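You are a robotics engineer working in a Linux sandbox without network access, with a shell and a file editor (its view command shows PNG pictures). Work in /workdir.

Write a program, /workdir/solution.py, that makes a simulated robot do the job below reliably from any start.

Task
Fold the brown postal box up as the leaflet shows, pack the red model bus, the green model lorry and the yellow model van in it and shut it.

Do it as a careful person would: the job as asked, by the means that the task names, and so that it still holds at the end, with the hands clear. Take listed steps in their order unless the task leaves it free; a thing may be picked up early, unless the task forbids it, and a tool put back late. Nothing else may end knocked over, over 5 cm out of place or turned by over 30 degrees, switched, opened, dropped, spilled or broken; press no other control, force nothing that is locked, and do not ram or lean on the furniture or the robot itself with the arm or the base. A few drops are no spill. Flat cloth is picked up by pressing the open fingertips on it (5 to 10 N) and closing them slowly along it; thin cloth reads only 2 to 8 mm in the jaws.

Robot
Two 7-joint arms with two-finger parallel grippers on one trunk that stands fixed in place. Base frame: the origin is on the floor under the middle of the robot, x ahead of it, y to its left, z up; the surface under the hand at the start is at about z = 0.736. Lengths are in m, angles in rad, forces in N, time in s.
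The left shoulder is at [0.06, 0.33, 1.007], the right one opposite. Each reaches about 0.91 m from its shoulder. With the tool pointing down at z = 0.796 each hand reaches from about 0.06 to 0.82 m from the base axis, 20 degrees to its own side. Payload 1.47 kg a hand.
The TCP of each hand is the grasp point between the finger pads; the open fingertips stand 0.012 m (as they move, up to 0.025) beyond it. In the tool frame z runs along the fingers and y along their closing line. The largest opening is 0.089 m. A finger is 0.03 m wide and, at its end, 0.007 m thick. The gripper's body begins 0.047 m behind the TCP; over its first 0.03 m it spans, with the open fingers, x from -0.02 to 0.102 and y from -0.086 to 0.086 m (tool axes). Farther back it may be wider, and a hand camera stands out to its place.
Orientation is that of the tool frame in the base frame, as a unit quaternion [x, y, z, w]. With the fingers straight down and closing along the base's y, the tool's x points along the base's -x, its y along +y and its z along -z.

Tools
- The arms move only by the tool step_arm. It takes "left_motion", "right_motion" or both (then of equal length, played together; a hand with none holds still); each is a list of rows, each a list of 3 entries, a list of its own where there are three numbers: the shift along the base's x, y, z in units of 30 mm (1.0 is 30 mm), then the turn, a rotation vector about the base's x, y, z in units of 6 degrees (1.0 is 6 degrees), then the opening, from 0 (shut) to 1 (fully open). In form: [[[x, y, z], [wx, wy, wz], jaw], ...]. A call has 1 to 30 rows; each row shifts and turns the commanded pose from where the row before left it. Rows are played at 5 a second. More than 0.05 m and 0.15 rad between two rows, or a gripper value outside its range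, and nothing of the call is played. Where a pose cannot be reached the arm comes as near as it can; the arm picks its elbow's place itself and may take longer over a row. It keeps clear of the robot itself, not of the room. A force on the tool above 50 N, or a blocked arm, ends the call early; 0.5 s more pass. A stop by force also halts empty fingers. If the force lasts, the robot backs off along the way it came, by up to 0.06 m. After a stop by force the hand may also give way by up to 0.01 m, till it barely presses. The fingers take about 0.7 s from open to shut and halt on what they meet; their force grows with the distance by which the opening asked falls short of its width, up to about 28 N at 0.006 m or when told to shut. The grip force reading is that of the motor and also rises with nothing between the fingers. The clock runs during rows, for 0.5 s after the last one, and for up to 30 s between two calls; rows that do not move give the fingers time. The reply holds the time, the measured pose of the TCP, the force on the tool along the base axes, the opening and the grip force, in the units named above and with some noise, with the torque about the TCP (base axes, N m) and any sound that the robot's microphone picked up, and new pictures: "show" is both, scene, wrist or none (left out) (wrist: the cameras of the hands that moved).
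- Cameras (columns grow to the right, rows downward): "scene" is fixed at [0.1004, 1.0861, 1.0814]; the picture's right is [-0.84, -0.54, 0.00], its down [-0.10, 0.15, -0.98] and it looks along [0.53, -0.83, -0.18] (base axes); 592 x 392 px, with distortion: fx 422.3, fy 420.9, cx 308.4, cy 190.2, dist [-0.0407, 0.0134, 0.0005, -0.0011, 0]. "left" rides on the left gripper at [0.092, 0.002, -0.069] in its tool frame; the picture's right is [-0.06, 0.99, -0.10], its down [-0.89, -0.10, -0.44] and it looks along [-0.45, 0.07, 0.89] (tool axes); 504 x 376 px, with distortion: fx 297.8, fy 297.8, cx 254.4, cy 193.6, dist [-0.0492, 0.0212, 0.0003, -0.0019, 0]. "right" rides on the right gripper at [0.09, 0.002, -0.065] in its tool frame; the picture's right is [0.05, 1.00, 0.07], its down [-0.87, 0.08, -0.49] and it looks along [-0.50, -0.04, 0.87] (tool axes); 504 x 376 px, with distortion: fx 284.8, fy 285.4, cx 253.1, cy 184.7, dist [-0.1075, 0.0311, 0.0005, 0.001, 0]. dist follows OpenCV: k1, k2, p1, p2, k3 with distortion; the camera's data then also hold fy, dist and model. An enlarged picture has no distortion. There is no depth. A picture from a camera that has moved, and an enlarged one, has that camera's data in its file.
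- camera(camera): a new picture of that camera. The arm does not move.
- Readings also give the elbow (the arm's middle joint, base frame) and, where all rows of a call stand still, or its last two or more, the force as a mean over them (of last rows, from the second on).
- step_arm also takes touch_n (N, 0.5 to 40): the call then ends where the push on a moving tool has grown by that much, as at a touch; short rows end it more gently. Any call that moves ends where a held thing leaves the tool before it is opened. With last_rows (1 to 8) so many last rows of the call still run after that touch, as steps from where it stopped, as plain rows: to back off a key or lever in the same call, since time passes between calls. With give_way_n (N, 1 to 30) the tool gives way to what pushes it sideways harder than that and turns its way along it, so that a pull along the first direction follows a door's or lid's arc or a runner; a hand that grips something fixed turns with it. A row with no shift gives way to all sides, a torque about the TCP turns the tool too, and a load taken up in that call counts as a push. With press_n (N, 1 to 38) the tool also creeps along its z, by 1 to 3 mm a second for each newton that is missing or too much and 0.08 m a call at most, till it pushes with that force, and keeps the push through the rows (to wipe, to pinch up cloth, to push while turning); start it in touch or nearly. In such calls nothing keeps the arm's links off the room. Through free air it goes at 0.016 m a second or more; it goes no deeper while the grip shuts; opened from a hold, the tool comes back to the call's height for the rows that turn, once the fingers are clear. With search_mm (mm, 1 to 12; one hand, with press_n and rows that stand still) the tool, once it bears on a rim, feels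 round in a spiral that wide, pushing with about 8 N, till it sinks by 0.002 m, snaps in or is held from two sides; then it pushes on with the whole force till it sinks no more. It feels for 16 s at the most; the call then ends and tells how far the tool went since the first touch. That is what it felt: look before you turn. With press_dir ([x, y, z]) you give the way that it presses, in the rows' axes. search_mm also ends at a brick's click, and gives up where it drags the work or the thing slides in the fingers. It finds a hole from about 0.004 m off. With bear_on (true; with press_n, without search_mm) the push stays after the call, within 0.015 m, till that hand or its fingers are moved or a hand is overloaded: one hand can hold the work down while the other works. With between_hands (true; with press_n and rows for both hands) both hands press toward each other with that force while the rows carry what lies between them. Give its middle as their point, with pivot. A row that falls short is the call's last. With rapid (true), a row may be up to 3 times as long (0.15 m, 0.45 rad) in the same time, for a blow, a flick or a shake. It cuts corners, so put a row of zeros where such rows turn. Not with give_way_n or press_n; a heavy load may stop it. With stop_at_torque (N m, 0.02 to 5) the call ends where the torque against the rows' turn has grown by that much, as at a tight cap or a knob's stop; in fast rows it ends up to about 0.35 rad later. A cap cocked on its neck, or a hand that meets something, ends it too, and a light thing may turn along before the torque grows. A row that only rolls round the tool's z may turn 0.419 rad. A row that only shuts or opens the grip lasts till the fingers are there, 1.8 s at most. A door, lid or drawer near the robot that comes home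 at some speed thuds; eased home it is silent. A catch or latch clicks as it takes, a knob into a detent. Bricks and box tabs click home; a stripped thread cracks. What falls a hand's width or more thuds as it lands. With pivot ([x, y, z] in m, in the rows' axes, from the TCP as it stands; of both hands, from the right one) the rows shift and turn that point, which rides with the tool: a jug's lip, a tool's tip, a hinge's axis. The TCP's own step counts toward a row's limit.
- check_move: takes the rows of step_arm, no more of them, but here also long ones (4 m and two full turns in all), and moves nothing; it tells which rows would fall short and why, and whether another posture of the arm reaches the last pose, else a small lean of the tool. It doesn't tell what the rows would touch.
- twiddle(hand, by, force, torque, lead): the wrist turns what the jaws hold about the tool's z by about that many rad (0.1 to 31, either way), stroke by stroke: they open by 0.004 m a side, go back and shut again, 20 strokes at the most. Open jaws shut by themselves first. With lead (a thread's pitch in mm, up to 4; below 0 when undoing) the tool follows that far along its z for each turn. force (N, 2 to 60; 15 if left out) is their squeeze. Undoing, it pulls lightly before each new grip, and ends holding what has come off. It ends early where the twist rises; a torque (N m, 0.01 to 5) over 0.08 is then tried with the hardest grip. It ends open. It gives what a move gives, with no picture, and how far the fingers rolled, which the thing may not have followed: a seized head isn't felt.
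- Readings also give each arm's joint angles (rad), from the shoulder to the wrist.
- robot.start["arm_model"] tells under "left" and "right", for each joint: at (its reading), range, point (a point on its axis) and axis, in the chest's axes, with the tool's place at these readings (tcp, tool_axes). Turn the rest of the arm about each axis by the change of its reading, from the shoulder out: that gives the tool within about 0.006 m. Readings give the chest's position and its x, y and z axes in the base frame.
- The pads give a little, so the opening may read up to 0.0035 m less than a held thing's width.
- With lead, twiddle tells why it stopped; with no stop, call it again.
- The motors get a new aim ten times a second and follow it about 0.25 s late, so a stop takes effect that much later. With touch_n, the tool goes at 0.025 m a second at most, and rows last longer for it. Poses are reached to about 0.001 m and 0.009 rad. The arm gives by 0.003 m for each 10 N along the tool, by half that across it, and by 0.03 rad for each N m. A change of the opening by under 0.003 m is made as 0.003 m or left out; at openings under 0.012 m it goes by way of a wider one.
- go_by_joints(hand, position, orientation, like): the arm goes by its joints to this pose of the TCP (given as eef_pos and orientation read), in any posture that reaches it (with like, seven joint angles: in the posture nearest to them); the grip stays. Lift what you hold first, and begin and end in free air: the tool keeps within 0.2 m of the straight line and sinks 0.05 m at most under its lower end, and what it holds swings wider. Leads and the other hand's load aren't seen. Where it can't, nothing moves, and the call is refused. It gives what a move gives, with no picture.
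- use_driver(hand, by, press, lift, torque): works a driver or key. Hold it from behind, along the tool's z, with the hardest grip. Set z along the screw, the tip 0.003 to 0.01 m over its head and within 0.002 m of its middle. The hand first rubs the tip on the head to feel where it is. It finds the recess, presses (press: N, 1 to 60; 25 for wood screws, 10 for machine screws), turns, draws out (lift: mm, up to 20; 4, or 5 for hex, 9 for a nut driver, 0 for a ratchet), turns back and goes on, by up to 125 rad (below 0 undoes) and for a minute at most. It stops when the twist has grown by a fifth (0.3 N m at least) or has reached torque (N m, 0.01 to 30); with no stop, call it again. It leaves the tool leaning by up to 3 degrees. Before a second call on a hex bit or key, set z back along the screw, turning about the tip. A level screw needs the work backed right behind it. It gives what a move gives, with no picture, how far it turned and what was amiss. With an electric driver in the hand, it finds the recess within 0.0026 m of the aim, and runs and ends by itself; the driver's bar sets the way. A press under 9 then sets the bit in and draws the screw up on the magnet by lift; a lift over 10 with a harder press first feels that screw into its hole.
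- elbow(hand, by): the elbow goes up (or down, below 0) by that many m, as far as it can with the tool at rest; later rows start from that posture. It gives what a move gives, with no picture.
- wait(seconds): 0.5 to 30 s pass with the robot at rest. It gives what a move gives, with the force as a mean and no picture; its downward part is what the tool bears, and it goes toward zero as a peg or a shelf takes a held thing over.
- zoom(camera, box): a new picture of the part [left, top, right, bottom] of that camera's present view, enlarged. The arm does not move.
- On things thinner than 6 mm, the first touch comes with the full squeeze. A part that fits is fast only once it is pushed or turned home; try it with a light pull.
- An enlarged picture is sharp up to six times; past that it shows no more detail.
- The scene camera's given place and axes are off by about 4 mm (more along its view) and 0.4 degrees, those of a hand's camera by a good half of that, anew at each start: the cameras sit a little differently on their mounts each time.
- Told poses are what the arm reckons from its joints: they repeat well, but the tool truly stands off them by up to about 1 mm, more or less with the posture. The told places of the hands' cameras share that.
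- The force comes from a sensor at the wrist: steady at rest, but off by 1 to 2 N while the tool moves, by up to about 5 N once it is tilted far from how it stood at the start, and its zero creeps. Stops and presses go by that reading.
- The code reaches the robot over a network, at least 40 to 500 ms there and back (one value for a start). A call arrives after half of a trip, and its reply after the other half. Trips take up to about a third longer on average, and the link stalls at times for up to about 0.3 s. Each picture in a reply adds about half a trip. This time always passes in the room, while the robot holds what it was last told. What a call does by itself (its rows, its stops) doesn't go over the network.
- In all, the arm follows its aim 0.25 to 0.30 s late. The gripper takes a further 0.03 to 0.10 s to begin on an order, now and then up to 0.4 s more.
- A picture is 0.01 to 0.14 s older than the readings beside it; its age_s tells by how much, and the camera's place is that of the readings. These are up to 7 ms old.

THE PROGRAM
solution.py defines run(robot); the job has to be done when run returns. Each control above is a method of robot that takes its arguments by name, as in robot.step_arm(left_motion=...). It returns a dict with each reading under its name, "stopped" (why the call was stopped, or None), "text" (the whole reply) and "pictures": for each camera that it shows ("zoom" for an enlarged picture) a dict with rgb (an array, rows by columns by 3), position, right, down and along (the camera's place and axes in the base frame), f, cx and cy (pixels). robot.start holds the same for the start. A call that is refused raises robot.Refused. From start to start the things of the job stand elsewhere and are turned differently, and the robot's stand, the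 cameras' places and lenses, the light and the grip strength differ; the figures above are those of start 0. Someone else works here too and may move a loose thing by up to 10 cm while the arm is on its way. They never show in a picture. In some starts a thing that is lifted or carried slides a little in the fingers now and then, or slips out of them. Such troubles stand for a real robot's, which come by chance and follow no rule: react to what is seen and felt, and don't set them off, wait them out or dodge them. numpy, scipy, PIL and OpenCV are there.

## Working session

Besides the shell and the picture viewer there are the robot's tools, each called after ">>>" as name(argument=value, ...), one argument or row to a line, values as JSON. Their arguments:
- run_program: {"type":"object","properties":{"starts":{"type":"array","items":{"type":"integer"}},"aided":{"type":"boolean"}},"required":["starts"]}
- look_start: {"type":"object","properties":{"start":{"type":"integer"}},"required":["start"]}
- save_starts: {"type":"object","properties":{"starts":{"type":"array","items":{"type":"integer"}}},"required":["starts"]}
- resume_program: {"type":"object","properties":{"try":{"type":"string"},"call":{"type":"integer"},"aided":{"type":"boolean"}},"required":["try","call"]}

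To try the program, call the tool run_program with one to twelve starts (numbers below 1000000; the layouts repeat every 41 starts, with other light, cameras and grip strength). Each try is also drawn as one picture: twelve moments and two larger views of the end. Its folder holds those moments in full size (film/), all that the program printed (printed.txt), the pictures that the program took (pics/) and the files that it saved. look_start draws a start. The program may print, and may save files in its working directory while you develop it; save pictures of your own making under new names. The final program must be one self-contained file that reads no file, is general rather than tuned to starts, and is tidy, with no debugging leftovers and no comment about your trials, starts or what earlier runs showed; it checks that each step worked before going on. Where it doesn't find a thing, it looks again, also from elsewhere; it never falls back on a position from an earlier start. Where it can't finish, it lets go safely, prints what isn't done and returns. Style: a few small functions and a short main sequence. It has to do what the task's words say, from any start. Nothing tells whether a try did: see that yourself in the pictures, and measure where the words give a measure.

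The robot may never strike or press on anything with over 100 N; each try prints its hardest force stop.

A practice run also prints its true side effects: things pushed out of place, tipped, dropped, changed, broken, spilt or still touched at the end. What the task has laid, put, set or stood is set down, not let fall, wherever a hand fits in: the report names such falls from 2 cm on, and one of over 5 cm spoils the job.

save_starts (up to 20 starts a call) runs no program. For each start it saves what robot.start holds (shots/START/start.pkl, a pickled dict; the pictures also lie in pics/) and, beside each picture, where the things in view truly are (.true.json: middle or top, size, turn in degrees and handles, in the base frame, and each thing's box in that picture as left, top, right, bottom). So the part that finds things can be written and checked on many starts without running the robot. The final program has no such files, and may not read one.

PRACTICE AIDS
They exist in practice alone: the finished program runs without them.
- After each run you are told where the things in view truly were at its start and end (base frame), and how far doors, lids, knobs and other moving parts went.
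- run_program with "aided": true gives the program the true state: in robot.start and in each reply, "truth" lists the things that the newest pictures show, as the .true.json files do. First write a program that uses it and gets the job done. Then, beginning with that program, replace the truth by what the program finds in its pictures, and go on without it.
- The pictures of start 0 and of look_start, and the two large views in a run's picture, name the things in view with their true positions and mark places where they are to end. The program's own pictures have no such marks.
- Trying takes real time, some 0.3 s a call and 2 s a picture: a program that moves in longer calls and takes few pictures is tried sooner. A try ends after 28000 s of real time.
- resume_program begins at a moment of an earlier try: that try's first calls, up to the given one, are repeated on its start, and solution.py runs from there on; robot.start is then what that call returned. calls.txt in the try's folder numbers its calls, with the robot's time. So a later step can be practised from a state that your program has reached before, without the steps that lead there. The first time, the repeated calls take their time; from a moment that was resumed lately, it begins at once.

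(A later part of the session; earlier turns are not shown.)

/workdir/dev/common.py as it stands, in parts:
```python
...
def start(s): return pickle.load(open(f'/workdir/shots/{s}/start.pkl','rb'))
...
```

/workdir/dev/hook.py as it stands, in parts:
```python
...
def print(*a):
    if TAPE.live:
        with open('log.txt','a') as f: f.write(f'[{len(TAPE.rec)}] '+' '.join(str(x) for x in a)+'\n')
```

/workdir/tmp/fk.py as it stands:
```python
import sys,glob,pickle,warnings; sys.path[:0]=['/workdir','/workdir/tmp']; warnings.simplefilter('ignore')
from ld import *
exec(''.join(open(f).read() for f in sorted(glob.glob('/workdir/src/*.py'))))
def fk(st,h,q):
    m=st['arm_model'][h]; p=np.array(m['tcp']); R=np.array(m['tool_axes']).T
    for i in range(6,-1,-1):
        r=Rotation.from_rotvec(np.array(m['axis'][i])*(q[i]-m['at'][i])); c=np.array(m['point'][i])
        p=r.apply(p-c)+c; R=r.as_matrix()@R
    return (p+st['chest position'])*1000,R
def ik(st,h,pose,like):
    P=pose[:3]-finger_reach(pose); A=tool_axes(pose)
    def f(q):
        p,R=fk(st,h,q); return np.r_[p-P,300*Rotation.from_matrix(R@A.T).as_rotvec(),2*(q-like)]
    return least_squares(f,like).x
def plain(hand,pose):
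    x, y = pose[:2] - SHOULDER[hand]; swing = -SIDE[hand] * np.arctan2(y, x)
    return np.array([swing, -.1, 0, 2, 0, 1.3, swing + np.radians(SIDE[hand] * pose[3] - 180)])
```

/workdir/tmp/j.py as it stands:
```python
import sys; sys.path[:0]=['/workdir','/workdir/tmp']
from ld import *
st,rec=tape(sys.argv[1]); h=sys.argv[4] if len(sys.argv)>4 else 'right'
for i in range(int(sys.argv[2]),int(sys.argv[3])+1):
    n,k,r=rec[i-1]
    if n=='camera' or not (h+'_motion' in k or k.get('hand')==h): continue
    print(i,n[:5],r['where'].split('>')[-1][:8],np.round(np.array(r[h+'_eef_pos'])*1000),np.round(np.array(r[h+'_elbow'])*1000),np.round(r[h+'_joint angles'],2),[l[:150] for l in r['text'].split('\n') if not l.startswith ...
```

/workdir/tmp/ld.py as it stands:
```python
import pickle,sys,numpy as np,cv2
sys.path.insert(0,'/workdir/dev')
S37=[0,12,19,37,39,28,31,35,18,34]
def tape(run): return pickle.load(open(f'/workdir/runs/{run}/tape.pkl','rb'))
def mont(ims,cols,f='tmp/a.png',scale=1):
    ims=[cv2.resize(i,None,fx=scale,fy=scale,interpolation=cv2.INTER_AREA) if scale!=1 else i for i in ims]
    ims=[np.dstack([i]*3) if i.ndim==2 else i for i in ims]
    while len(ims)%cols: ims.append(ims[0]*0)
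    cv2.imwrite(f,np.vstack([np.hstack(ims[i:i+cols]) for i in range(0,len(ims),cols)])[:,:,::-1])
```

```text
truly, at the start (base frame, m): brown postal box middle [0.458, 0.094, 0.742], turned -129.0 degrees; red model bus middle [0.392, -0.259, 0.761], turned 13.0 degrees; brown postal box inside top [0.459, 0.093, 0.743], turned -129.0 degrees; green model lorry middle [0.407, -0.21, 0.76], turned 0.0 degrees; yellow model van middle [0.413, -0.161, 0.761], turned -155.0 degrees; model board middle [0.409, -0.198, 0.745], turned -177.0 degrees; brown postal box front wall middle [0.382, 0.156, 0.742], turned to -0.0 degrees (shut 90.0, open 0.0); brown postal box back wall middle [0.534, 0.033, 0.742], turned to -0.0 degrees (shut 90.0, open 0.0); brown postal box left side middle [0.528, 0.182, 0.742], turned to -0.0 degrees (shut 90.0, open 0.0); brown postal box right side middle [0.388, 0.007, 0.742], turned to -0.0 degrees (shut 90.0, open 0.0); brown postal box wall top middle [0.36, 0.174, 0.742], turned to -0.0 degrees (shut 90.0, open 0.0); brown postal box right lid wing middle [0.544, -0.105, 0.742], turned to 0.0 degrees (shut 90.0, open 0.0); brown postal box left front ear middle [0.453, 0.243, 0.742], turned to -0.0 degrees (shut 90.0, open 0.0); brown postal box right front ear middle [0.312, 0.069, 0.742], turned to -0.0 degrees (shut 90.0, open 0.0); brown postal box inner wall middle [0.338, 0.192, 0.742], turned to -0.0 degrees (shut 90.0, open 0.0); brown postal box left back ear middle [0.604, 0.121, 0.742], turned to 0.0 degrees (shut 90.0, open 0.0)
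truly, at the end (base frame, m): brown postal box middle [0.334, 0.067, 0.742], turned -90.0 degrees; brown postal box right back ear middle [0.403, 0.009, 0.767], turned to 89.4 degrees (shut 90.0, open 0.0); brown postal box left back ear middle [0.403, 0.125, 0.767], turned to 89.4 degrees (shut 90.0, open 0.0); brown postal box right lid wing middle [0.338, -0.013, 0.773], turned to 96.2 degrees (shut 90.0, open 0.0); brown postal box left lid wing middle [0.338, 0.146, 0.773], turned to 97.7 degrees (shut 90.0, open 0.0); brown postal box right side middle [0.334, -0.02, 0.767], turned to 89.4 degrees (shut 90.0, open 0.0); brown postal box left side middle [0.334, 0.154, 0.767], turned to 89.6 degrees (shut 90.0, open 0.0); brown postal box lid middle [0.341, 0.067, 0.792], turned to 93.0 degrees (shut 90.0, open 0.0); brown postal box back wall middle [0.407, 0.067, 0.767], turned to 87.6 degrees (shut 90.0, open 0.0); brown postal box wall top middle [0.266, 0.067, 0.793], turned to 85.8 degrees (shut 90.0, open 0.0); model board middle [0.409, -0.198, 0.745], turned -177.0 degrees; brown postal box lid flap middle [0.274, 0.067, 0.77], turned to 86.7 degrees (shut 90.0, open 0.0); brown postal box inner wall middle [0.269, 0.067, 0.768], turned to 93.4 degrees (shut 90.0, open 0.0); brown postal box front wall middle [0.262, 0.067, 0.767], turned to 89.4 degrees (shut 90.0, open 0.0); small yellow t-shirt middle [0.491, 0.505, 0.77], its own corners (two of the hem, then the upper outer ends) [[0.437, 0.487, 0.742], [0.448, 0.55, 0.742], [0.47, 0.6, 0.741], [0.536, 0.488, 0.741]], the middle of its top edge [0.478, 0.556, 0.773], 21% lying open; postal box leaflet middle [0.7, 0.428, 0.873], turned -86.0 degrees
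truly, parts that move: brown postal box front wall turns from 90 (shut) to 0 (open) degrees: -0 at the start, -0 to 90.6 on the way, 89.4 at the end; brown postal box back wall turns from 90 (shut) to 0 (open) degrees: -0 at the start, -0.6 to 90.5 on the way, 87.6 at the end; brown postal box left side turns from 90 (shut) to 0 (open) degrees: -0 at the start, -0 to 150.3 on the way, 89.6 at the end; brown postal box right side turns from 90 (shut) to 0 (open) degrees: -0 at the start, -0 to 150.9 on the way, 89.4 at the end; brown postal box wall top turns from 90 (shut) to 0 (open) degrees: -0 at the start, -2 to 87 on the way, 85.8 at the end; brown postal box right lid wing turns from 90 (shut) to 0 (open) degrees: 0 at the start, 0 to 164.3 on the way, 96.2 at the end; brown postal box left front ear turns from 90 (shut) to 0 (open) degrees: -0 at the start, -42.3 to 159.7 on the way, 89.6 at the end; brown postal box right front ear turns from 90 (shut) to 0 (open) degrees: -0 at the start, -44.9 to 158.1 on the way, 89.6 at the end

start 101: the program ran to its end; ended at 883 s after 406 calls; force stops 0; side effects: none; picture: runs/056_start101/film.png
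truly, at the start (base frame, m): brown postal box middle [0.401, 0.238, 0.742], turned 6.0 degrees; red model bus middle [0.47, -0.027, 0.761], turned -117.0 degrees; brown postal box inside top [0.401, 0.24, 0.743], turned 6.0 degrees; green model lorry middle [0.355, -0.016, 0.76], turned -119.0 degrees; yellow model van middle [0.395, -0.044, 0.761], turned -137.0 degrees; brown postal box right side middle [0.512, 0.251, 0.742], turned to -0.0 degrees (shut 90.0, open 0.0); brown postal box right back ear middle [0.501, 0.347, 0.742], turned to 0.0 degrees (shut 90.0, open 0.0); brown postal box back wall middle [0.39, 0.335, 0.742], turned to -0.0 degrees (shut 90.0, open 0.0); brown postal box right front ear middle [0.523, 0.154, 0.742], turned to -0.0 degrees (shut 90.0, open 0.0); model board middle [0.4, -0.031, 0.745], turned -98.0 degrees; brown postal box front wall middle [0.412, 0.142, 0.742], turned to -0.0 degrees (shut 90.0, open 0.0); brown postal box wall top middle [0.415, 0.113, 0.742], turned to -0.0 degrees (shut 90.0, open 0.0); brown postal box right lid wing middle [0.48, 0.441, 0.742], turned to 0.0 degrees (shut 90.0, open 0.0); brown postal box lid middle [0.379, 0.427, 0.742], turned to 0.0 degrees (shut 90.0, open 0.0); brown postal box left side middle [0.289, 0.226, 0.742], turned to -0.0 degrees (shut 90.0, open 0.0); brown postal box left back ear middle [0.279, 0.322, 0.742], turned to 0.0 degrees (shut 90.0, open 0.0)
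truly, at the end (base frame, m): brown postal box left lid wing middle [0.43, 0.257, 0.771], turned to 97.4 degrees (shut 90.0, open 0.0); brown postal box lid middle [0.432, 0.177, 0.79], turned to 92.2 degrees (shut 90.0, open 0.0); brown postal box left side middle [0.427, 0.264, 0.768], turned to 89.5 degrees (shut 90.0, open 0.0); brown postal box right lid wing middle [0.429, 0.098, 0.771], turned to 99.4 degrees (shut 90.0, open 0.0); brown postal box right side middle [0.426, 0.091, 0.768], turned to 89.5 degrees (shut 90.0, open 0.0); brown postal box back wall middle [0.498, 0.177, 0.768], turned to 90.0 degrees (shut 90.0, open 0.0); brown postal box wall top middle [0.358, 0.178, 0.793], turned to 85.7 degrees (shut 90.0, open 0.0); model board middle [0.401, -0.031, 0.745], turned -98.0 degrees; brown postal box inner wall middle [0.362, 0.178, 0.768], turned to 93.5 degrees (shut 90.0, open 0.0); brown postal box lid flap middle [0.365, 0.178, 0.767], turned to 88.0 degrees (shut 90.0, open 0.0); brown postal box front wall middle [0.355, 0.178, 0.768], turned to 89.4 degrees (shut 90.0, open 0.0); postal box leaflet middle [0.78, 0.463, 0.873], turned -91.0 degrees
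truly, parts that move: brown postal box right side turns from 90 (shut) to 0 (open) degrees: -0 at the start, -0 to 154.1 on the way, 89.5 at the end; brown postal box right back ear turns from 90 (shut) to 0 (open) degrees: 0 at the start, -56.2 to 159.6 on the way, 89.6 at the end; brown postal box back wall turns from 90 (shut) to 0 (open) degrees: -0 at the start, -0.6 to 90.5 on the way, 90 at the end; brown postal box right front ear turns from 90 (shut) to 0 (open) degrees: -0 at the start, -56.2 to 158.4 on the way, 89.6 at the end; brown postal box front wall turns from 90 (shut) to 0 (open) degrees: -0 at the start, -0 to 90.6 on the way, 89.4 at the end; brown postal box wall top turns from 90 (shut) to 0 (open) degrees: -0 at the start, -1 to 87.2 on the way, 85.7 at the end; brown postal box right lid wing turns from 90 (shut) to 0 (open) degrees: 0 at the start, 0 to 169.7 on the way, 99.4 at the end; brown postal box lid turns from 90 (shut) to 0 (open) degrees: 0 at the start, -0.6 to 92.2 on the way, 92.2 at the end

start 52: the program ran to its end; ended at 938 s after 433 calls; force stops 0; side effects: none; picture: runs/056_start52/film.png
truly, at the start (base frame, m): brown postal box middle [0.576, 0.028, 0.745], turned 46.0 degrees; red model bus middle [0.455, -0.193, 0.763], turned -149.0 degrees; brown postal box inside top [0.575, 0.029, 0.747], turned 46.0 degrees; green model lorry middle [0.478, -0.249, 0.763], turned 77.0 degrees; yellow model van middle [0.518, -0.272, 0.764], turned 74.0 degrees; brown postal box lid middle [0.44, 0.159, 0.745], turned to 0.0 degrees (shut 90.0, open 0.0); brown postal box back wall middle [0.506, 0.095, 0.745], turned to -0.0 degrees (shut 90.0, open 0.0); brown postal box left lid wing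 middle [0.367, 0.088, 0.745], turned to 0.0 degrees (shut 90.0, open 0.0); brown postal box left back ear middle [0.429, 0.014, 0.745], turned to 0.0 degrees (shut 90.0, open 0.0); brown postal box lid flap middle [0.377, 0.22, 0.745], turned to 0.0 degrees (shut 90.0, open 0.0); brown postal box right lid wing middle [0.508, 0.234, 0.745], turned to 0.0 degrees (shut 90.0, open 0.0); brown postal box right back ear middle [0.584, 0.176, 0.745], turned to 0.0 degrees (shut 90.0, open 0.0); brown postal box left side middle [0.498, -0.053, 0.745], turned to -0.0 degrees (shut 90.0, open 0.0); brown postal box right side middle [0.654, 0.109, 0.745], turned to -0.0 degrees (shut 90.0, open 0.0); model board middle [0.486, -0.247, 0.748], turned 24.0 degrees; brown postal box front wall middle [0.646, -0.04, 0.745], turned to -0.0 degrees (shut 90.0, open 0.0)
truly, at the end (base frame, m): brown postal box right lid wing middle [0.379, 0.025, 0.778], turned to 96.7 degrees (shut 90.0, open 0.0); brown postal box left lid wing middle [0.38, 0.184, 0.778], turned to 97.3 degrees (shut 90.0, open 0.0); brown postal box right side middle [0.376, 0.018, 0.771], turned to 89.4 degrees (shut 90.0, open 0.0); brown postal box left side middle [0.376, 0.191, 0.771], turned to 89.7 degrees (shut 90.0, open 0.0); brown postal box lid middle [0.383, 0.105, 0.797], turned to 91.8 degrees (shut 90.0, open 0.0); brown postal box back wall middle [0.448, 0.105, 0.771], turned to 87.5 degrees (shut 90.0, open 0.0); brown postal box wall top middle [0.307, 0.105, 0.797], turned to 87.9 degrees (shut 90.0, open 0.0); brown postal box lid flap middle [0.315, 0.105, 0.777], turned to 87.8 degrees (shut 90.0, open 0.0); brown postal box inner wall middle [0.311, 0.105, 0.772], turned to 91.3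 degrees (shut 90.0, open 0.0); brown postal box front wall middle [0.304, 0.105, 0.771], turned to 89.4 degrees (shut 90.0, open 0.0); model board middle [0.486, -0.248, 0.748], turned 24.0 degrees; small yellow t-shirt middle [0.621, 0.544, 0.774], its own corners (two of the hem, then the upper outer ends) [[0.566, 0.53, 0.745], [0.581, 0.592, 0.745], [0.607, 0.64, 0.745], [0.665, 0.524, 0.745]], the middle of its top edge [0.611, 0.595, 0.777], 21% lying open
truly, parts that move: brown postal box lid turns from 90 (shut) to 0 (open) degrees: 0 at the start, 0 to 92.2 on the way, 91.8 at the end; brown postal box back wall turns from 90 (shut) to 0 (open) degrees: -0 at the start, -0.1 to 90.5 on the way, 87.5 at the end; brown postal box left lid wing turns from 90 (shut) to 0 (open) degrees: 0 at the start, 0 to 166.5 on the way, 97.3 at the end; brown postal box left back ear turns from 90 (shut) to 0 (open) degrees: 0 at the start, -44.6 to 159.8 on the way, 89.4 at the end; brown postal box lid flap turns from 90 (shut) to 0 (open) degrees: 0 at the start, 0 to 143 on the way, 87.8 at the end; brown postal box right lid wing turns from 90 (shut) to 0 (open) degrees: 0 at the start, 0 to 165.5 on the way, 96.7 at the end; brown postal box right back ear turns from 90 (shut) to 0 (open) degrees: 0 at the start, -46.1 to 159.3 on the way, 89.4 at the end; brown postal box left side turns from 90 (shut) to 0 (open) degrees: -0 at the start, -0 to 150.9 on the way, 89.7 at the end

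start 104: the program ran to its end; ended at 965 s after 422 calls; force stops 0; side effects: none; picture: runs/056_start104/film.png
truly, at the start (base frame, m): brown postal box middle [0.403, 0.198, 0.75], turned 9.0 degrees; red model bus middle [0.39, -0.12, 0.769], turned 138.0 degrees; brown postal box inside top [0.403, 0.199, 0.752], turned 9.0 degrees; green model lorry middle [0.453, -0.111, 0.769], turned -79.0 degrees; yellow model van middle [0.365, -0.166, 0.77], turned 111.0 degrees; brown postal box front wall middle [0.419, 0.102, 0.75], turned to -0.0 degrees (shut 90.0, open 0.0); brown postal box right side middle [0.514, 0.216, 0.75], turned to -0.0 degrees (shut 90.0, open 0.0); brown postal box wall top middle [0.424, 0.073, 0.75], turned to -0.0 degrees (shut 90.0, open 0.0); brown postal box back wall middle [0.387, 0.294, 0.75], turned to -0.0 degrees (shut 90.0, open 0.0); brown postal box right front ear middle [0.529, 0.12, 0.75], turned to -0.0 degrees (shut 90.0, open 0.0); brown postal box left side middle [0.292, 0.179, 0.75], turned to -0.0 degrees (shut 90.0, open 0.0); brown postal box inner wall middle [0.428, 0.045, 0.75], turned to -0.0 degrees (shut 90.0, open 0.0); brown postal box right back ear middle [0.498, 0.312, 0.75], turned to 0.0 degrees (shut 90.0, open 0.0); brown postal box left front ear middle [0.308, 0.083, 0.75], turned to -0.0 degrees (shut 90.0, open 0.0); brown postal box left back ear middle [0.277, 0.275, 0.75], turned to 0.0 degrees (shut 90.0, open 0.0); brown postal box lid middle [0.372, 0.385, 0.75], turned to 0.0 degrees (shut 90.0, open 0.0)
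truly, at the end (base frame, m): brown postal box right lid wing middle [0.398, 0.039, 0.781], turned to 96.3 degrees (shut 90.0, open 0.0); brown postal box left lid wing middle [0.397, 0.198, 0.781], turned to 97.9 degrees (shut 90.0, open 0.0); brown postal box right side middle [0.394, 0.032, 0.776], turned to 89.5 degrees (shut 90.0, open 0.0); brown postal box left side middle [0.392, 0.205, 0.776], turned to 89.6 degrees (shut 90.0, open 0.0); brown postal box lid middle [0.4, 0.118, 0.8], turned to 93.2 degrees (shut 90.0, open 0.0); brown postal box back wall middle [0.466, 0.119, 0.776], turned to 87.6 degrees (shut 90.0, open 0.0); brown postal box wall top middle [0.324, 0.118, 0.802], turned to 85.4 degrees (shut 90.0, open 0.0); brown postal box lid flap middle [0.333, 0.118, 0.778], turned to 86.5 degrees (shut 90.0, open 0.0); brown postal box inner wall middle [0.328, 0.118, 0.777], turned to 93.8 degrees (shut 90.0, open 0.0); brown postal box front wall middle [0.321, 0.118, 0.776], turned to 89.5 degrees (shut 90.0, open 0.0); model board middle [0.404, -0.14, 0.754], turned -44.0 degrees; small yellow t-shirt middle [0.489, 0.631, 0.779], its own corners (two of the hem, then the upper outer ends) [[0.435, 0.614, 0.75], [0.446, 0.676, 0.75], [0.469, 0.726, 0.75], [0.533, 0.614, 0.75]], the middle of its top edge [0.476, 0.682, 0.782], 21% lying open
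truly, parts that move: brown postal box front wall turns from 90 (shut) to 0 (open) degrees: -0 at the start, -0 to 90.6 on the way, 89.5 at the end; brown postal box right side turns from 90 (shut) to 0 (open) degrees: -0 at the start, -0 to 153.8 on the way, 89.5 at the end; brown postal box wall top turns from 90 (shut) to 0 (open) degrees: -0 at the start, -1.8 to 86.9 on the way, 85.4 at the end; brown postal box back wall turns from 90 (shut) to 0 (open) degrees: -0 at the start, -0 to 90.5 on the way, 87.6 at the end; brown postal box right front ear turns from 90 (shut) to 0 (open) degrees: -0 at the start, -55.3 to 158.9 on the way, 89.6 at the end; brown postal box left side turns from 90 (shut) to 0 (open) degrees: -0 at the start, -0 to 146.8 on the way, 89.6 at the end; brown postal box inner wall turns from 90 (shut) to 0 (open) degrees: -0 at the start, -0 to 146.2 on the way, 93.8 at the end; brown postal box right back ear turns from 90 (shut) to 0 (open) degrees: 0 at the start, -55.2 to 159 on the way, 89.4 at the end

start 76: the program ran to its end; ended at 943 s after 430 calls; force stops 0; side effects: none; picture: runs/056_start76/film.png
truly, at the start (base frame, m): brown postal box middle [0.495, 0.128, 0.738], turned 60.0 degrees; red model bus middle [0.396, -0.155, 0.756], turned -9.0 degrees; brown postal box inside top [0.494, 0.129, 0.739], turned 60.0 degrees; green model lorry middle [0.313, -0.236, 0.756], turned -132.0 degrees; yellow model van middle [0.355, -0.195, 0.756], turned -51.0 degrees; brown postal box back wall middle [0.411, 0.176, 0.738], turned to -0.0 degrees (shut 90.0, open 0.0); brown postal box left side middle [0.44, 0.03, 0.738], turned to -0.0 degrees (shut 90.0, open 0.0); brown postal box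 left back ear middle [0.356, 0.078, 0.738], turned to 0.0 degrees (shut 90.0, open 0.0); brown postal box right side middle [0.551, 0.225, 0.738], turned to -0.0 degrees (shut 90.0, open 0.0); brown postal box right back ear middle [0.467, 0.273, 0.738], turned to 0.0 degrees (shut 90.0, open 0.0); brown postal box lid middle [0.331, 0.221, 0.738], turned to 0.0 degrees (shut 90.0, open 0.0); brown postal box front wall middle [0.58, 0.08, 0.738], turned to -0.0 degrees (shut 90.0, open 0.0); brown postal box left lid wing middle [0.278, 0.135, 0.738], turned to 0.0 degrees (shut 90.0, open 0.0); brown postal box left front ear middle [0.525, -0.018, 0.738], turned to -0.0 degrees (shut 90.0, open 0.0); brown postal box wall top middle [0.605, 0.065, 0.738], turned to -0.0 degrees (shut 90.0, open 0.0); brown postal box right lid wing middle [0.378, 0.311, 0.738], turned to 0.0 degrees (shut 90.0, open 0.0)
truly, at the end (base frame, m): brown postal box middle [0.35, 0.089, 0.738], turned -90.0 degrees; brown postal box right back ear middle [0.418, 0.031, 0.764], turned to 89.6 degrees (shut 90.0, open 0.0); brown postal box right lid wing middle [0.353, 0.01, 0.767], turned to 98.7 degrees (shut 90.0, open 0.0); brown postal box left lid wing middle [0.353, 0.169, 0.767], turned to 97.5 degrees (shut 90.0, open 0.0); brown postal box right side middle [0.35, 0.003, 0.763], turned to 89.5 degrees (shut 90.0, open 0.0); brown postal box left side middle [0.35, 0.176, 0.763], turned to 89.6 degrees (shut 90.0, open 0.0); brown postal box lid middle [0.355, 0.089, 0.786], turned to 92.4 degrees (shut 90.0, open 0.0); brown postal box back wall middle [0.421, 0.089, 0.763], turned to 89.6 degrees (shut 90.0, open 0.0); brown postal box wall top middle [0.281, 0.089, 0.789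], turned to 86.3 degrees (shut 90.0, open 0.0); brown postal box lid flap middle [0.289, 0.089, 0.763], turned to 87.7 degrees (shut 90.0, open 0.0); brown postal box inner wall middle [0.285, 0.089, 0.764], turned to 92.9 degrees (shut 90.0, open 0.0); brown postal box front wall middle [0.278, 0.089, 0.763], turned to 89.4 degrees (shut 90.0, open 0.0); model board middle [0.352, -0.199, 0.741], turned -46.0 degrees; small yellow t-shirt middle [0.478, 0.566, 0.766], its own corners (two of the hem, then the upper outer ends) [[0.425, 0.546, 0.738], [0.434, 0.609, 0.738], [0.454, 0.66, 0.737], [0.524, 0.551, 0.737]], the middle of its top edge [0.463, 0.616, 0.769], 21% lying open; postal box leaflet middle [0.711, 0.498, 0.869], turned -80.0 degrees
truly, parts that move: brown postal box back wall turns from 90 (shut) to 0 (open) degrees: -0 at the start, -0.1 to 90.5 on the way, 89.6 at the end; brown postal box left side turns from 90 (shut) to 0 (open) degrees: -0 at the start, -0 to 147.7 on the way, 89.6 at the end; brown postal box left back ear turns from 90 (shut) to 0 (open) degrees: 0 at the start, -31.4 to 158.3 on the way, 89.6 at the end; brown postal box right side turns from 90 (shut) to 0 (open) degrees: -0 at the start, -0 to 152.2 on the way, 89.5 at the end; brown postal box right back ear turns from 90 (shut) to 0 (open) degrees: 0 at the start, -49.6 to 159 on the way, 89.6 at the end; brown postal box lid turns from 90 (shut) to 0 (open) degrees: 0 at the start, -0.5 to 92.4 on the way, 92.4 at the end; brown postal box front wall turns from 90 (shut) to 0 (open) degrees: -0 at the start, -0 to 90.6 on the way, 89.4 at the end; brown postal box left lid wing turns from 90 (shut) to 0 (open) degrees: 0 at the start, 0 to 166.5 on the way, 97.5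 at the end
```

```bash
cd /workdir; ./sm 055; ./sm 056 10; cat runs/056_start53/log.txt; python3 tmp/j.py 056_start53 1 11
```

```text
== 195 s s s s s LS86 RS88 aj11 IW84 IW68 LS89 IW92 FL36 LW99 RW100 b:-2,43,13,0 v:-2,-42,13,0 l:2,-1,14,0 LID93 [421] end 1006.6 
   [293] look 0.96x2 at 398,140,1 e -14.5,0.6,-0.1 FLR -33/0 LW 94/99
   [314] look 0.96x2 at 399,140,1 e -14.4,0.9,-0.2 FLR -33/0 RW 95/100
   [329] look 0.94x2 at 399,140,1 e -14.5,1.1,-0.1 FLR -33/0 FL 55/nan
Mon Jan  4 20:38:38 2027
== 42 s s s LS86 RS86 aj10 IW82 IW67 IW94 FL34 LW99 RW98 l:1,0,13,0 b:-1,41,14,0 v:-2,-42,15,0 LID92 LW98 [411] end 970.5 
   [321] goal [456 212  -9] strain 151.0 9.0
   [352] goal [456 212  -9] strain 9.0 9.0
   [367]    ! pack>look>look right hand out of reach: row 3 (row 3: the arm is stretched; short by 0.01 m and 0.0 rad)
   [370] goal [456 212  -9] strain 9.0 9.0
   [388] goal [456 212  -9] strain 8.0 9.0
== 43 s s s LS87 RS87 aj13 IW84 IW68 IW93 FL37 LW98 b:29,42,14,0 v:-4,-42,14,0 l:2,0,13,0 LID93 [401] end 902.2 
   [19] goal [420  76   0] strain 69.0 11.0
   [244] goal [340  52  21] strain 35.0 6.0
== 52 s s s s s s LS87 RS87 IW83 IW66 IW92 FL34 LW97 RW97 l:2,0,14,0 b:-1,43,14,0 v:0,-42,14,0 LID92 [433] end 937.9 
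   [323] look 0.96x2 at 398,139,-0 e -13.8,-0.1,0.1 FLR -33/0 RW 98/97
   [338] look 0.95x2 at 398,139,-0 e -14.0,0.3,0.3 FLR -33/0 FL 56/nan
== 53 [9]    ! survey right hand out of reach, approached as far as the arm can: row 10 (row 10: joint 7 at its end (1 is at the shoulder); short by 0.006 m and 0.122 rad) [11] end 23.5 
   [2]    ! survey the right wrist leant on something, up to 29 N
   [2]    ! survey stopped (right hand): the arm was blocked
   [3]    ! survey the right wrist leant on something, up to 9 N
   [6]    ! survey the right wrist leant on something, up to 6 N
   [9] Not done: folding, packing and shutting the box, because a pose is out of reach.
== 65 s LS86 RS85 aj9. IW82 IW65 RS89 IW94 FL39 LW98 v:-1,-42,14,0 b:1,41,14,0 l:2,-1,13,0 LID93 [368] end 894.4 
   [347] look 0.85x2 at 413,132,-0 e 2.9,0.3,0.2 BW 35/nan
== 76 s s s s s s LS85 RS88 aj11 IW84 IW66 LS89 IW93 aj13 FL36 LW98 RW99 l:2,1,14,0 b:0,42,14,1 v:-1,-42,15,0 LID92 [430] end 942.4 
   [304] look 0.89x2 at 356,107,-0 e -14.7,-1.0,0.1 FLR -32/0 LW 93/98
   [323] look 0.91x2 at 356,107,-0 e -14.5,-0.1,0.1 FLR -32/0 RW 98/99
   [338] look 0.94x2 at 356,107,-0 e -14.4,0.4,-0.1 FLR -33/0 FL 52/nan
== 85 s s s s s s LS86 RS87 aj10 IW79 IW64 IW93 FL36 b:-1,43,13,0 v:2,-42,14,0 l:1,0,13,0 LID93 [415] end 973.0 
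   [333] goal [348 172  21] strain 48.0 7.0
   [358] goal [348 172  21] strain 8.0 7.0
   [377] goal [348 172  21] strain 8.0 7.0
   [394] goal [348 172  21] strain 8.0 7.0
== 101 s s s s LS86 RS89 aj11 IW83 IW66 IW93 aj15 FL34 LW98 RW100 b:2,43,15,-1 v:-3,-40,14,0 l:2,0,14,0 LID92 RW99 [406] end 882.9 
   [276] look 0.94x2 at 360,163,0 e -14.0,1.0,-0.3 FLR -32/0 LW 95/98
   [295] look 0.93x2 at 360,163,-0 e -13.7,1.2,0.1 FLR -32/0 RW 175/nan
   [310] look 0.91x2 at 360,163,0 e -13.8,1.0,-0.1 FLR -32/0 FL 56/nan
== 104 s s s s LS85 RS89 aj11 IW85 IW68 IW93 FL35 LW99 RW98 l:3,0,13,0 v:-1,-42,14,0 b:1,41,13,0 LID93 FL86 [422] end 964.9 
   [300] look 0.96x2 at 373,131,0 e -14.4,1.0,0.0 FLR -33/0 RW 98/98
   [315] look 0.98x2 at 374,131,0 e -14.5,1.2,0.1 FLR -33/0 FL 56/nan
   [377] A step was broken off: something is in the way beside the bus.
== 123 s LS86 RS85 aj13 IW85 IW67 LS89 IW93 aj13 FL41 LW98 RW97 l:4,0,13,0 b:1,43,13,0 v:-2,-41,13,0 LID93 [421] end 1011.4 
   [327] A step was broken off: something is in the way beside the van.
== 152 s LS86 RS87 aj10 IW81 IW65 IW92 FL37 LW98 l:1,-1,13,0 v:-3,-40,14,0 b:1,43,13,0 LID93 [493] end 1125.6 
   [313] A step was broken off: the lorry is not in the grip.
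   [328] A step was broken off: something is in the way beside the bus.
   [342] A step was broken off: something is in the way beside the van.
   [387] A step was broken off: something is in the way beside the bus.
   [406] A step was broken off: something is in the way beside the van.
   [423] A step was broken off: something is in the way beside the bus.
Mon Jan  4 20:38:38 2027
[2]    ! survey the right wrist leant on something, up to 29 N
[2]    ! survey stopped (right hand): the arm was blocked; the commanded pose is now the measured one
[3]    ! survey the right wrist leant on something, up to 9 N
[6]    ! survey the right wrist leant on something, up to 6 N
[9]    ! survey right hand out of reach, approached as far as the arm can: row 10 (row 10: joint 7 at its end (1 is at the shoulder); short by 0.006 m and 0.122 rad)
[9] Not done: folding, packing and shutting the box, because a pose is out of reach.
[11] end 23.5 {'LS': 0, 'LFE': 0, 'RFE': 0, 'FW': 0, 'WT': 0, 'IW': 0, 'FLR': 0, 'x': 572, 'y': 149, 'yaw': -1, 'z': 746}
2 go_by survey [ 498. -591. 1031.] [ 133. -369. 1293.] [-0.37  0.11 -0.18  1.74  0.03  1.3   1.57] ['the right wrist leant on something, up to 29 N', 'stops so far: 1', 'stopped (right hand): the arm was blocked; the commanded pose is now the measured one']
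3 step_ survey [ 498. -591. 1031.] [ 133. -369. 1293.] [-0.37  0.11 -0.18  1.74  0.03  1.3   1.57] ['the right wrist leant on something, up to 9 N', 'stops so far: 1']
6 step_ survey [ 427. -595. 1030.] [ 220. -222. 1234.] [ 0.85  0.74 -1.89  1.92  0.7   1.51  2.53] ['the right wrist leant on something, up to 6 N', 'stops so far: 1']
9 step_ survey [ 376. -595. 1030.] [ 352. -369.  962.] [-0.06  1.88 -2.7   1.92  1.53  2.72  3.06] ['right hand out of reach, approached as far as the arm can: row 10 (row 10: joint 7 at its end (1 is at the shoulder); short by 0.006 m and 0.122 rad)', 'stops so far: 1']
10 step_  [ 376. -595. 1030.] [ 352. -369.  962.] [-0.06  1.88 -2.7   1.92  1.53  2.72  3.06] ['stops so far: 1']
11 go_by  [ 376. -595. 1030.] [  48. -324. 1304.] [-0.64 -0.22 -0.04  2.1  -0.02  1.27 -2.09] ['stops so far: 1']
```

```bash
cd /workdir; python3 - <<'E'
exec(open('/workdir/tmp/fk.py').read())
rows={}
for f in glob.glob('/workdir/shots/*/start.pkl'):
    st=pickle.load(open(f,'rb')); rows[int(f.split('/')[-2])]=st
for r in ('056_start53','051_start94'):
    rows[int(r.split('start')[1])]=tape(r)[0]
for s,st in sorted(rows.items()):
    print(s,(np.array(st['left_eef_pos'])*1000).round(),(np.array(st['right_eef_pos'])*1000).round(),np.round(st['left_joint angles'][6],1),np.round(st['right_joint angles'],1))
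E
cat runs/056_start53/calls.txt | cut -c1-250; ls runs/056_start53 runs/056_start53/pics
```

```text
0 [ 419.  196. 1062.] [ 470. -275.  973.] -2.5 [ 1.5 -0.6 -1.2  2.2 -0.6  1.3 -2.5]
1 [ 427.  321. 1059.] [459. -64. 988.] 2.2 [ 0.5  0.   0.1  2.  -0.   1.2 -2.6]
2 [ 454.   92. 1004.] [ 499. -362. 1061.] -2.6 [ 1.5 -0.6 -1.2  1.9 -0.6  1.5 -2.7]
3 [456. 328. 975.] [ 460.  -51. 1018.] -2.5 [ 0.5  0.   0.1  1.9 -0.   1.3 -2.5]
4 [ 382.   84. 1072.] [ 539. -281.  977.] -2.5 [-1.3  0.5  1.6  1.9 -0.6  1.3 -2.6]
5 [ 433.  166. 1029.] [ 541. -287. 1013.] -2.6 [-1.3  0.5  1.7  1.9 -0.6  1.4 -2.6]
6 [ 405.  223. 1044.] [ 464. -174. 1022.] -2.5 [ 1.7 -0.5 -1.1  2.  -0.4  1.3 -2.4]
7 [ 430.  172. 1035.] [ 446. -121. 1013.] -2.5 [ 0.8 -0.1 -0.3  2.  -0.   1.2 -2.6]
8 [ 424.  186. 1006.] [ 374. -117. 1070.] -2.5 [ 0.9 -0.4 -0.3  2.1 -0.1  1.4 -2.5]
9 [ 440.  144. 1029.] [ 435. -160. 1009.] -2.7 [ 1.2 -0.3 -0.7  2.1 -0.2  1.2 -2.6]
10 [ 368.  134. 1076.] [ 455. -280.  998.] -2.5 [ 1.4 -0.6 -1.   2.2 -0.5  1.3 -2.6]
11 [ 388.   55. 1087.] [ 400. -233. 1075.] -2.5 [ 1.1 -0.6 -0.6  2.1 -0.3  1.5 -2.5]
12 [ 436.  157. 1039.] [ 486. -221.  993.] -2.6 [ 1.5 -0.3 -1.1  2.1 -0.3  1.2 -2.7]
13 [ 428.  175. 1072.] [ 405. -223. 1070.] -2.5 [ 1.1 -0.5 -0.6  2.1 -0.3  1.5 -2.5]
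14 [ 428.  176. 1026.] [ 417. -200. 1082.] -2.5 [ 1.6 -0.7 -0.9  2.  -0.5  1.6 -2.3]
15 [ 449.  114. 1006.] [ 447. -235. 1008.] -2.6 [ 1.6 -0.7 -1.1  2.2 -0.6  1.4 -2.4]
16 [ 407.  220. 1044.] [ 371. -126. 1084.] -2.5 [ 1.  -0.4 -0.3  2.1 -0.1  1.4 -2.4]
17 [ 422.  191. 1019.] [ 431. -169. 1052.] -2.5 [ 1.1 -0.3 -0.6  2.1 -0.2  1.4 -2.6]
18 [504. 203. 987.] [ 439. -144. 1005.] -2.9 [ 1.1 -0.2 -0.6  2.1 -0.1  1.2 -2.6]
19 [ 399.  234. 1051.] [ 382.  -86. 1057.] -2.4 [ 0.8 -0.3 -0.1  2.  -0.   1.3 -2.5]
20 [ 456.   82. 1017.] [ 496. -378.  994.] -2.6 [ 1.4 -0.6 -1.3  2.1 -0.6  1.3 -2.8]
21 [ 424.  186. 1038.] [ 444. -130. 1043.] -2.5 [ 1.  -0.2 -0.4  2.  -0.1  1.3 -2.6]
22 [ 416.  203. 1092.] [ 434. -161. 1000.] -2.4 [ 1.2 -0.3 -0.7  2.2 -0.2  1.2 -2.6]
23 [499. 116. 991.] [ 467. -277.  992.] -2.7 [ 1.5 -0.7 -1.1  2.2 -0.6  1.4 -2.5]
24 [ 411.  213. 1076.] [ 428. -176. 1008.] -2.4 [ 1.2 -0.3 -0.7  2.2 -0.2  1.2 -2.6]
25 [ 437.  154. 1056.] [ 424. -325. 1005.] -2.6 [ 1.3 -0.8 -0.9  2.3 -0.6  1.4 -2.6]
26 [ 372.  122. 1082.] [ 379. -265. 1088.] -2.4 [ 1.1 -0.7 -0.6  2.2 -0.4  1.6 -2.5]
27 [ 393.  244. 1052.] [ 451. -104. 1048.] -2.7 [ 0.5 -0.1 -0.   1.9 -0.   1.3 -2.6]
28 [ 461.  199. 1010.] [ 414. -207. 1037.] -2.6 [ 1.1 -0.5 -0.7  2.2 -0.3  1.3 -2.5]
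29 [ 454.  264. 1032.] [ 444. -131. 1048.] -2.2 [ 0.9 -0.2 -0.4  2.  -0.1  1.3 -2.6]
30 [ 391.  248. 1088.] [ 444. -129. 1012.] -2.5 [ 0.8 -0.2 -0.3  2.1 -0.1  1.2 -2.6]
31 [ 416.  203. 1030.] [ 441. -139. 1000.] -2.5 [ 1.1 -0.2 -0.6  2.1 -0.1  1.2 -2.6]
32 [ 455.  280. 1010.] [ 378. -104. 1086.] -2.4 [ 0.9 -0.3 -0.3  2.  -0.1  1.4 -2.4]
33 [ 461.   38. 1011.] [ 445. -386. 1073.] -2.5 [-1.1 -0.4  0.7  2.   0.3  1.4  2.7]
34 [455.  85. 973.] [ 491. -345. 1035.] -2.6 [ 1.5 -0.7 -1.2  2.  -0.6  1.5 -2.7]
35 [440. 144. 994.] [ 422. -276. 1029.] -2.6 [ 1.4 -0.8 -0.9  2.2 -0.6  1.5 -2.4]
36 [457. 243. 986.] [ 425. -184. 1076.] -2.8 [ 1.6 -0.6 -0.9  2.  -0.5  1.5 -2.3]
37 [ 411.  212. 1091.] [ 426. -182. 1054.] -2.4 [ 1.1 -0.4 -0.6  2.1 -0.2  1.4 -2.6]
38 [ 389.   50. 1076.] [ 300. -251.  967.] -2.4 [ 0.9 -0.9 -0.5  2.7 -0.4  1.3 -2.4]
39 [ 463.    8. 1021.] [ 415. -382. 1059.] -2.4 [-1.  -0.6  0.7  2.2  0.3  1.4  2.7]
53 [ 410.  214. 1065.] [ 450. -668. 1028.] -2.5 [-0.4  0.1 -0.3  1.7  0.   1.3  2.4]
94 [ 424.  186. 1033.] [ 464. -206. 1001.] -2.5 [ 1.7 -0.6 -1.2  2.1 -0.5  1.3 -2.4]
1 2.0 s go_by_joints
2 4.6 s go_by_joints
3 5.8 s step_arm
4 6.1 s camera
5 6.5 s camera
6 11.2 s step_arm
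7 11.6 s camera
8 12.0 s camera
9 15.2 s step_arm
10 16.6 s step_arm
11 23.5 s go_by_joints
runs/056_start53:
calls.txt
film
film.png
log.txt
marks.pkl
pics
printed.txt
solution.py
tape.pkl

runs/056_start53/pics:
000_left.json
000_left.png
000_right.json
000_right.png
000_scene.json
000_scene.png
005_left.json
005_left.png
006_right.json
006_right.png
009_left.json
009_left.png
010_right.json
010_right.png
```

View /workdir/runs/056_start53/film.png

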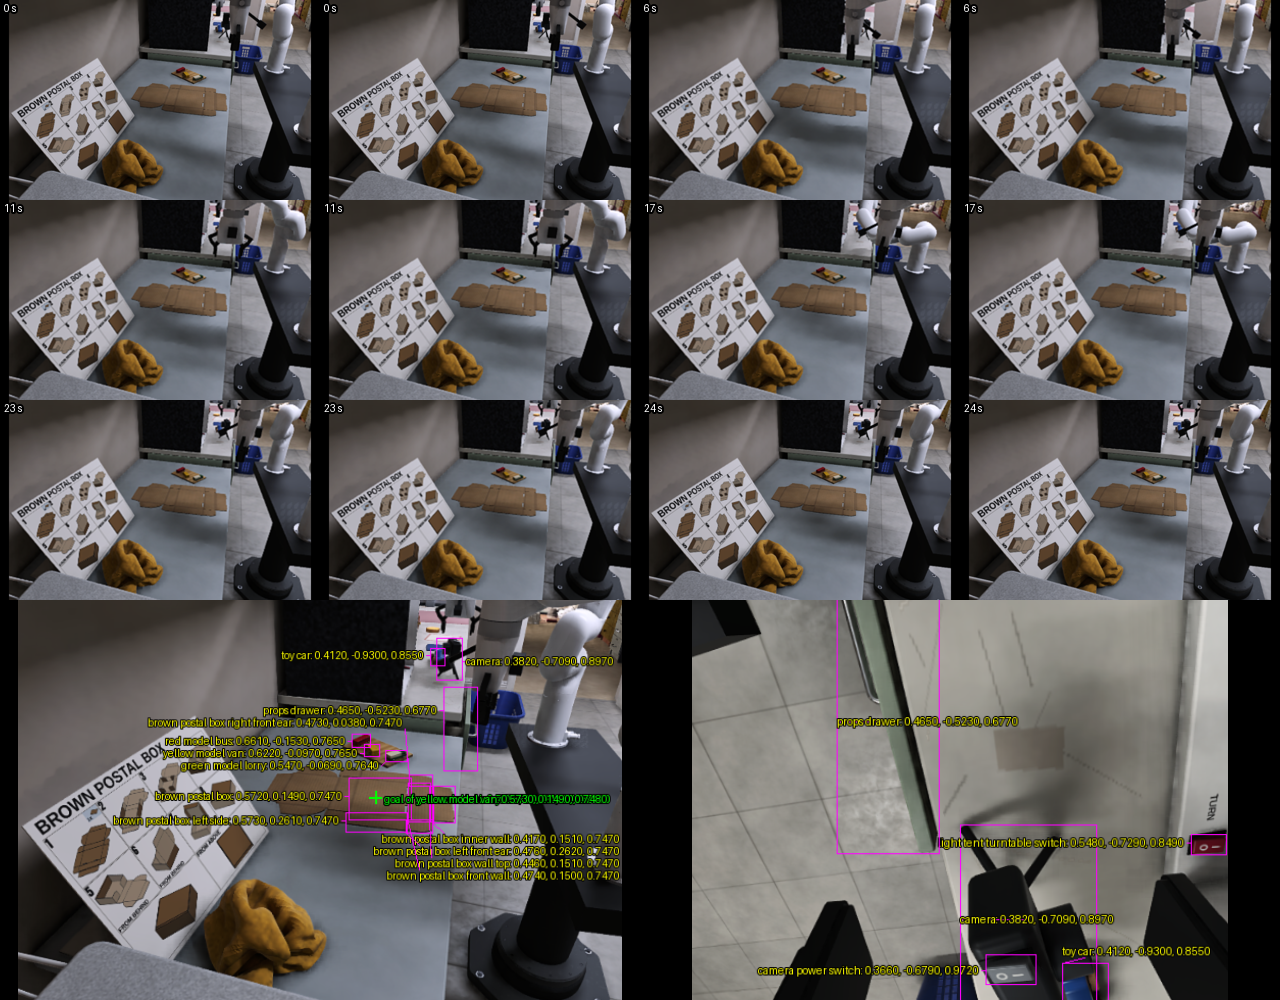

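>>> save_starts(
  starts=[1000,1001,1002,1003,1004,1005,1006,1007,1008,1009,1010,1011,1012,1013,1014,1015,1016,1017,1018,1019],
)

```text
shots/1000: start.pkl, pics/000_scene.true.json, pics/000_right.true.json, pics/000_left.true.json
shots/1001: start.pkl, pics/000_scene.true.json, pics/000_right.true.json, pics/000_left.true.json
shots/1002: start.pkl, pics/000_scene.true.json, pics/000_right.true.json, pics/000_left.true.json
shots/1003: start.pkl, pics/000_scene.true.json, pics/000_right.true.json, pics/000_left.true.json
shots/1004: start.pkl, pics/000_scene.true.json, pics/000_right.true.json, pics/000_left.true.json
shots/1005: start.pkl, pics/000_scene.true.json, pics/000_right.true.json, pics/000_left.true.json
shots/1006: start.pkl, pics/000_scene.true.json, pics/000_right.true.json, pics/000_left.true.json
shots/1007: start.pkl, pics/000_scene.true.json, pics/000_right.true.json, pics/000_left.true.json
shots/1008: start.pkl, pics/000_scene.true.json, pics/000_right.true.json, pics/000_left.true.json
shots/1009: start.pkl, pics/000_scene.true.json, pics/000_right.true.json, pics/000_left.true.json
shots/1010: start.pkl, pics/000_scene.true.json, pics/000_right.true.json, pics/000_left.true.json
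shots/1011: start.pkl, pics/000_scene.true.json, pics/000_right.true.json, pics/000_left.true.json
shots/1012: start.pkl, pics/000_scene.true.json, pics/000_right.true.json, pics/000_left.true.json
shots/1013: start.pkl, pics/000_scene.true.json, pics/000_right.true.json, pics/000_left.true.json
shots/1014: start.pkl, pics/000_scene.true.json, pics/000_right.true.json, pics/000_left.true.json
shots/1015: start.pkl, pics/000_scene.true.json, pics/000_right.true.json, pics/000_left.true.json
shots/1016: start.pkl, pics/000_scene.true.json, pics/000_right.true.json, pics/000_left.true.json
shots/1017: start.pkl, pics/000_scene.true.json, pics/000_right.true.json, pics/000_left.true.json
shots/1018: start.pkl, pics/000_scene.true.json, pics/000_right.true.json, pics/000_left.true.json
shots/1019: start.pkl, pics/000_scene.true.json, pics/000_right.true.json, pics/000_left.true.json
```

```bash
cd /workdir && cat tmp/t17.py; for r in 056_start152 056_start104 056_start123; do echo == $r; python3 tmp/t17.py $r | cut -c1-220; done
```

```text
exec(open('/workdir/tmp/fk.py').read())
# every pick: where the hand stopped in the true frame of the nearest model
for d in sorted(sum([glob.glob(f'/workdir/runs/{r}*') for r in sys.argv[1:]],[])):
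    run=d.split('/')[-1]; st,rec=tape(run); T={}; o=[]
    z=pickle.load(open(d+'/marks.pkl','rb'))[0][0][1]['z']
    class R: start=st
    A=Arms(R); f0=0
    for i,(n,k,r) in enumerate(rec):
        if n=='step_arm' and r['where'].endswith('pick') and 'touch_n' in k:
            A.last=r; p=A.measured('right')
            name=min(T,key=lambda m:np.linalg.norm(np.array(T[m]['centre'][:2])*1000-p[:2])); t=T[name]
            e=turned(p[:2]-np.array(t['centre'][:2])*1000,-t['yaw']); F=np.array(r['right_ft_force'])-f0
            o.append(f"{name[0]}[{i+1}] {e[0]:.0f},{e[1]:.1f} a{(p[3]-t['yaw']+90)%180-90:.0f} z{p[2]-z:.0f}"+(f" w{t['size'][1]*1000:.0f} F{turned(F[:2],-t['yaw']).round()},{F[2]:.0f} !!" if p[2]-z>15 else ''))
        if n=='step_arm': f0=np.array(r['right_ft_force'])
        for t in r.get('truth') or []:
            if 'model ' in t['name'] and 'board' not in t['name']: T[t['name'].split()[-1]]=t
    print(run[9:],' | '.join(o))
== 056_start152
152 l[309] -0,-1.3 a0 z10 | b[327] 29,11.6 a0 z32 w25 F[0. 1.],1 !! | v[339] -4,-0.7 a-0 z24 w26 F[ 0. -0.],0 !! | v[341] -4,-0.7 a-0 z24 w26 F[ 0. -0.],1 !! | l[361] 0,0.3 a-1 z10 | b[384] 0,1.4 a1 z24 w25 F[-0. -0.],1 
== 056_start104
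104 l[343] -0,0.1 a0 z10 | v[359] -4,-1.1 a1 z10 | b[376] 18,30.0 a-0 z30 w24 F[0. 0.],1 !! | b[390] -2,-0.8 a0 z10
== 056_start123
123 v[326] -23,16.5 a-0 z29 w25 F[-0.  0.],0 !! | l[339] -0,1.3 a-0 z7 | b[363] 1,0.3 a-1 z8 | v[390] -3,-0.4 a-0 z8
```

```bash
cd /workdir; python3 - <<'E'
exec(open('/workdir/tmp/fk.py').read())
print(' '.join(f"{s}:{(np.array(st['left_eef_pos'][:2])*1000).round().astype(int)}{(np.array(st['right_eef_pos'][:2])*1000).round().astype(int)}" for s in range(1000,1020) for st in [pickle.load(open(f'shots/{s}/start.pkl','rb'))]))
for r,cs in (('056_start152',(326,327,338,339,340,341,384,386)),('056_start104',(375,376)),('056_start123',(325,326,339))):
    st,rec=tape(r)
    for c in cs:
        n,k,x=rec[c-1]; print(r[9:],c,np.round(x['right_eef_pos'],4),x['right_ft_force'],x['right_width'],x['stopped'],[l[:110] for l in x['text'].split('\n') if 'changed' in l][:0], x['right_joint angles'])
E
```

```text
1000:[480 215][ 450 -109] 1001:[523 224][ 507 -174] 1002:[414 207][ 433 -161] 1003:[402 229][379 -99] 1004:[511  78][ 496 -315] 1005:[368 132][ 440 -144] 1006:[355 166][ 448 -116] 1007:[381  96][ 434 -284] 1008:[409 216][ 453 -191] 1009:[457  74][ 428 -295] 1010:[446 128][ 458 -286] 1011:[432 349][460 -49] 1012:[422 190][ 424 -185] 1013:[411 214][ 446 -124] 1014:[424 185][ 422 -190] 1015:[401 232][ 441 -139] 1016:[421 191][ 364 -146] 1017:[462  23][ 410 -341] 1018:[459  61][ 424 -274] 1019:[458  68][ 406 -222]
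152 326 [ 0.3794 -0.11    0.7968] [-0.4, 0.3, 0.9] 0.036 None [] [0.574, 0.056, 0.03, 2.543, -0.005, 0.545, 2.349]
152 327 [ 0.3795 -0.1102  0.7875] [0.2, 0.0, 1.7] 0.036 stopped in row 7 (right hand): the force on the tool changed by as much as was asked; the commanded pose now lies on the row's line, as far along as the tool got [] [0.572, 0.082, 0.03, 2.546, -0.005, 0.513, 2.347]
152 338 [ 0.3338 -0.0693  0.7971] [0.0, 0.7, 1.1] 0.036 None [] [0.806, 0.028, -0.044, 2.574, -0.005, 0.543, -0.524]
152 339 [ 0.3343 -0.0691  0.7798] [-0.2, 0.7, 1.2] 0.036 stopped in row 9 (right hand): the force on the tool changed by as much as was asked; the commanded pose now lies on the row's line, as far along as the tool got [] [0.803, 0.082, -0.04, 2.58, -0.003, 0.482, -0.524]
152 340 [ 0.3344 -0.0691  0.7837] [0.2, 0.0, 0.5] 0.036 None [] [0.803, 0.07, -0.04, 2.578, -0.002, 0.496, -0.525]
152 341 [ 0.3343 -0.0692  0.78  ] [0.1, -0.3, 1.2] 0.03 stopped in row 5 (right hand): the force on the tool changed by as much as was asked; the commanded pose now lies on the row's line, as far along as the tool got [] [0.801, 0.08, -0.038, 2.58, -0.002, 0.483, -0.525]
152 384 [ 0.3742 -0.0808  0.78  ] [0.5, 0.5, 1.3] 0.0364 stopped in row 9 (right hand): the force on the tool changed by as much as was asked; the commanded pose now lies on the row's line, as far along as the tool got [] [0.555, 0.138, 0.113, 2.506, -0.037, 0.494, 2.433]
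152 386 [ 0.3738 -0.0812  0.7804] [0.2, 0.5, 1.6] 0.0304 stopped in row 5 (right hand): the force on the tool changed by as much as was asked; the commanded pose now lies on the row's line, as far along as the tool got [] [0.555, 0.134, 0.113, 2.508, -0.035, 0.496, 2.431]
104 375 [ 0.3922 -0.121   0.8137] [0.2, -0.3, -1.5] 0.0361 None [] [0.583, 0.019, -0.019, 2.522, -0.003, 0.599, 1.304]
104 376 [ 0.3925 -0.1203  0.8034] [0.1, -0.4, -0.8] 0.0361 stopped in row 7 (right hand): the force on the tool changed by as much as was asked; the commanded pose now lies on the row's line, as far along as the tool got [] [0.581, 0.049, -0.017, 2.525, -0.002, 0.562, 1.302]
123 325 [ 0.455  -0.1527  0.8013] [0.1, -0.3, 0.4] 0.036 None [] [0.405, 0.166, 0.019, 2.377, -0.009, 0.6, 1.707]
123 326 [ 0.4541 -0.1531  0.7901] [0.2, -0.2, 0.9] 0.036 stopped in row 7 (right hand): the force on the tool changed by as much as was asked; the commanded pose now lies on the row's line, as far along as the tool got [] [0.405, 0.192, 0.017, 2.382, -0.01, 0.569, 1.707]
123 339 [ 0.5597 -0.1489  0.7681] [0.0, -0.3, 0.7] 0.036 stopped in row 15 (right hand): the force on the tool changed by as much as was asked; the commanded pose now lies on the row's line, as far along as the tool got [] [0.377, 0.497, -0.03, 1.991, 0.021, 0.656, 2.169]
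```

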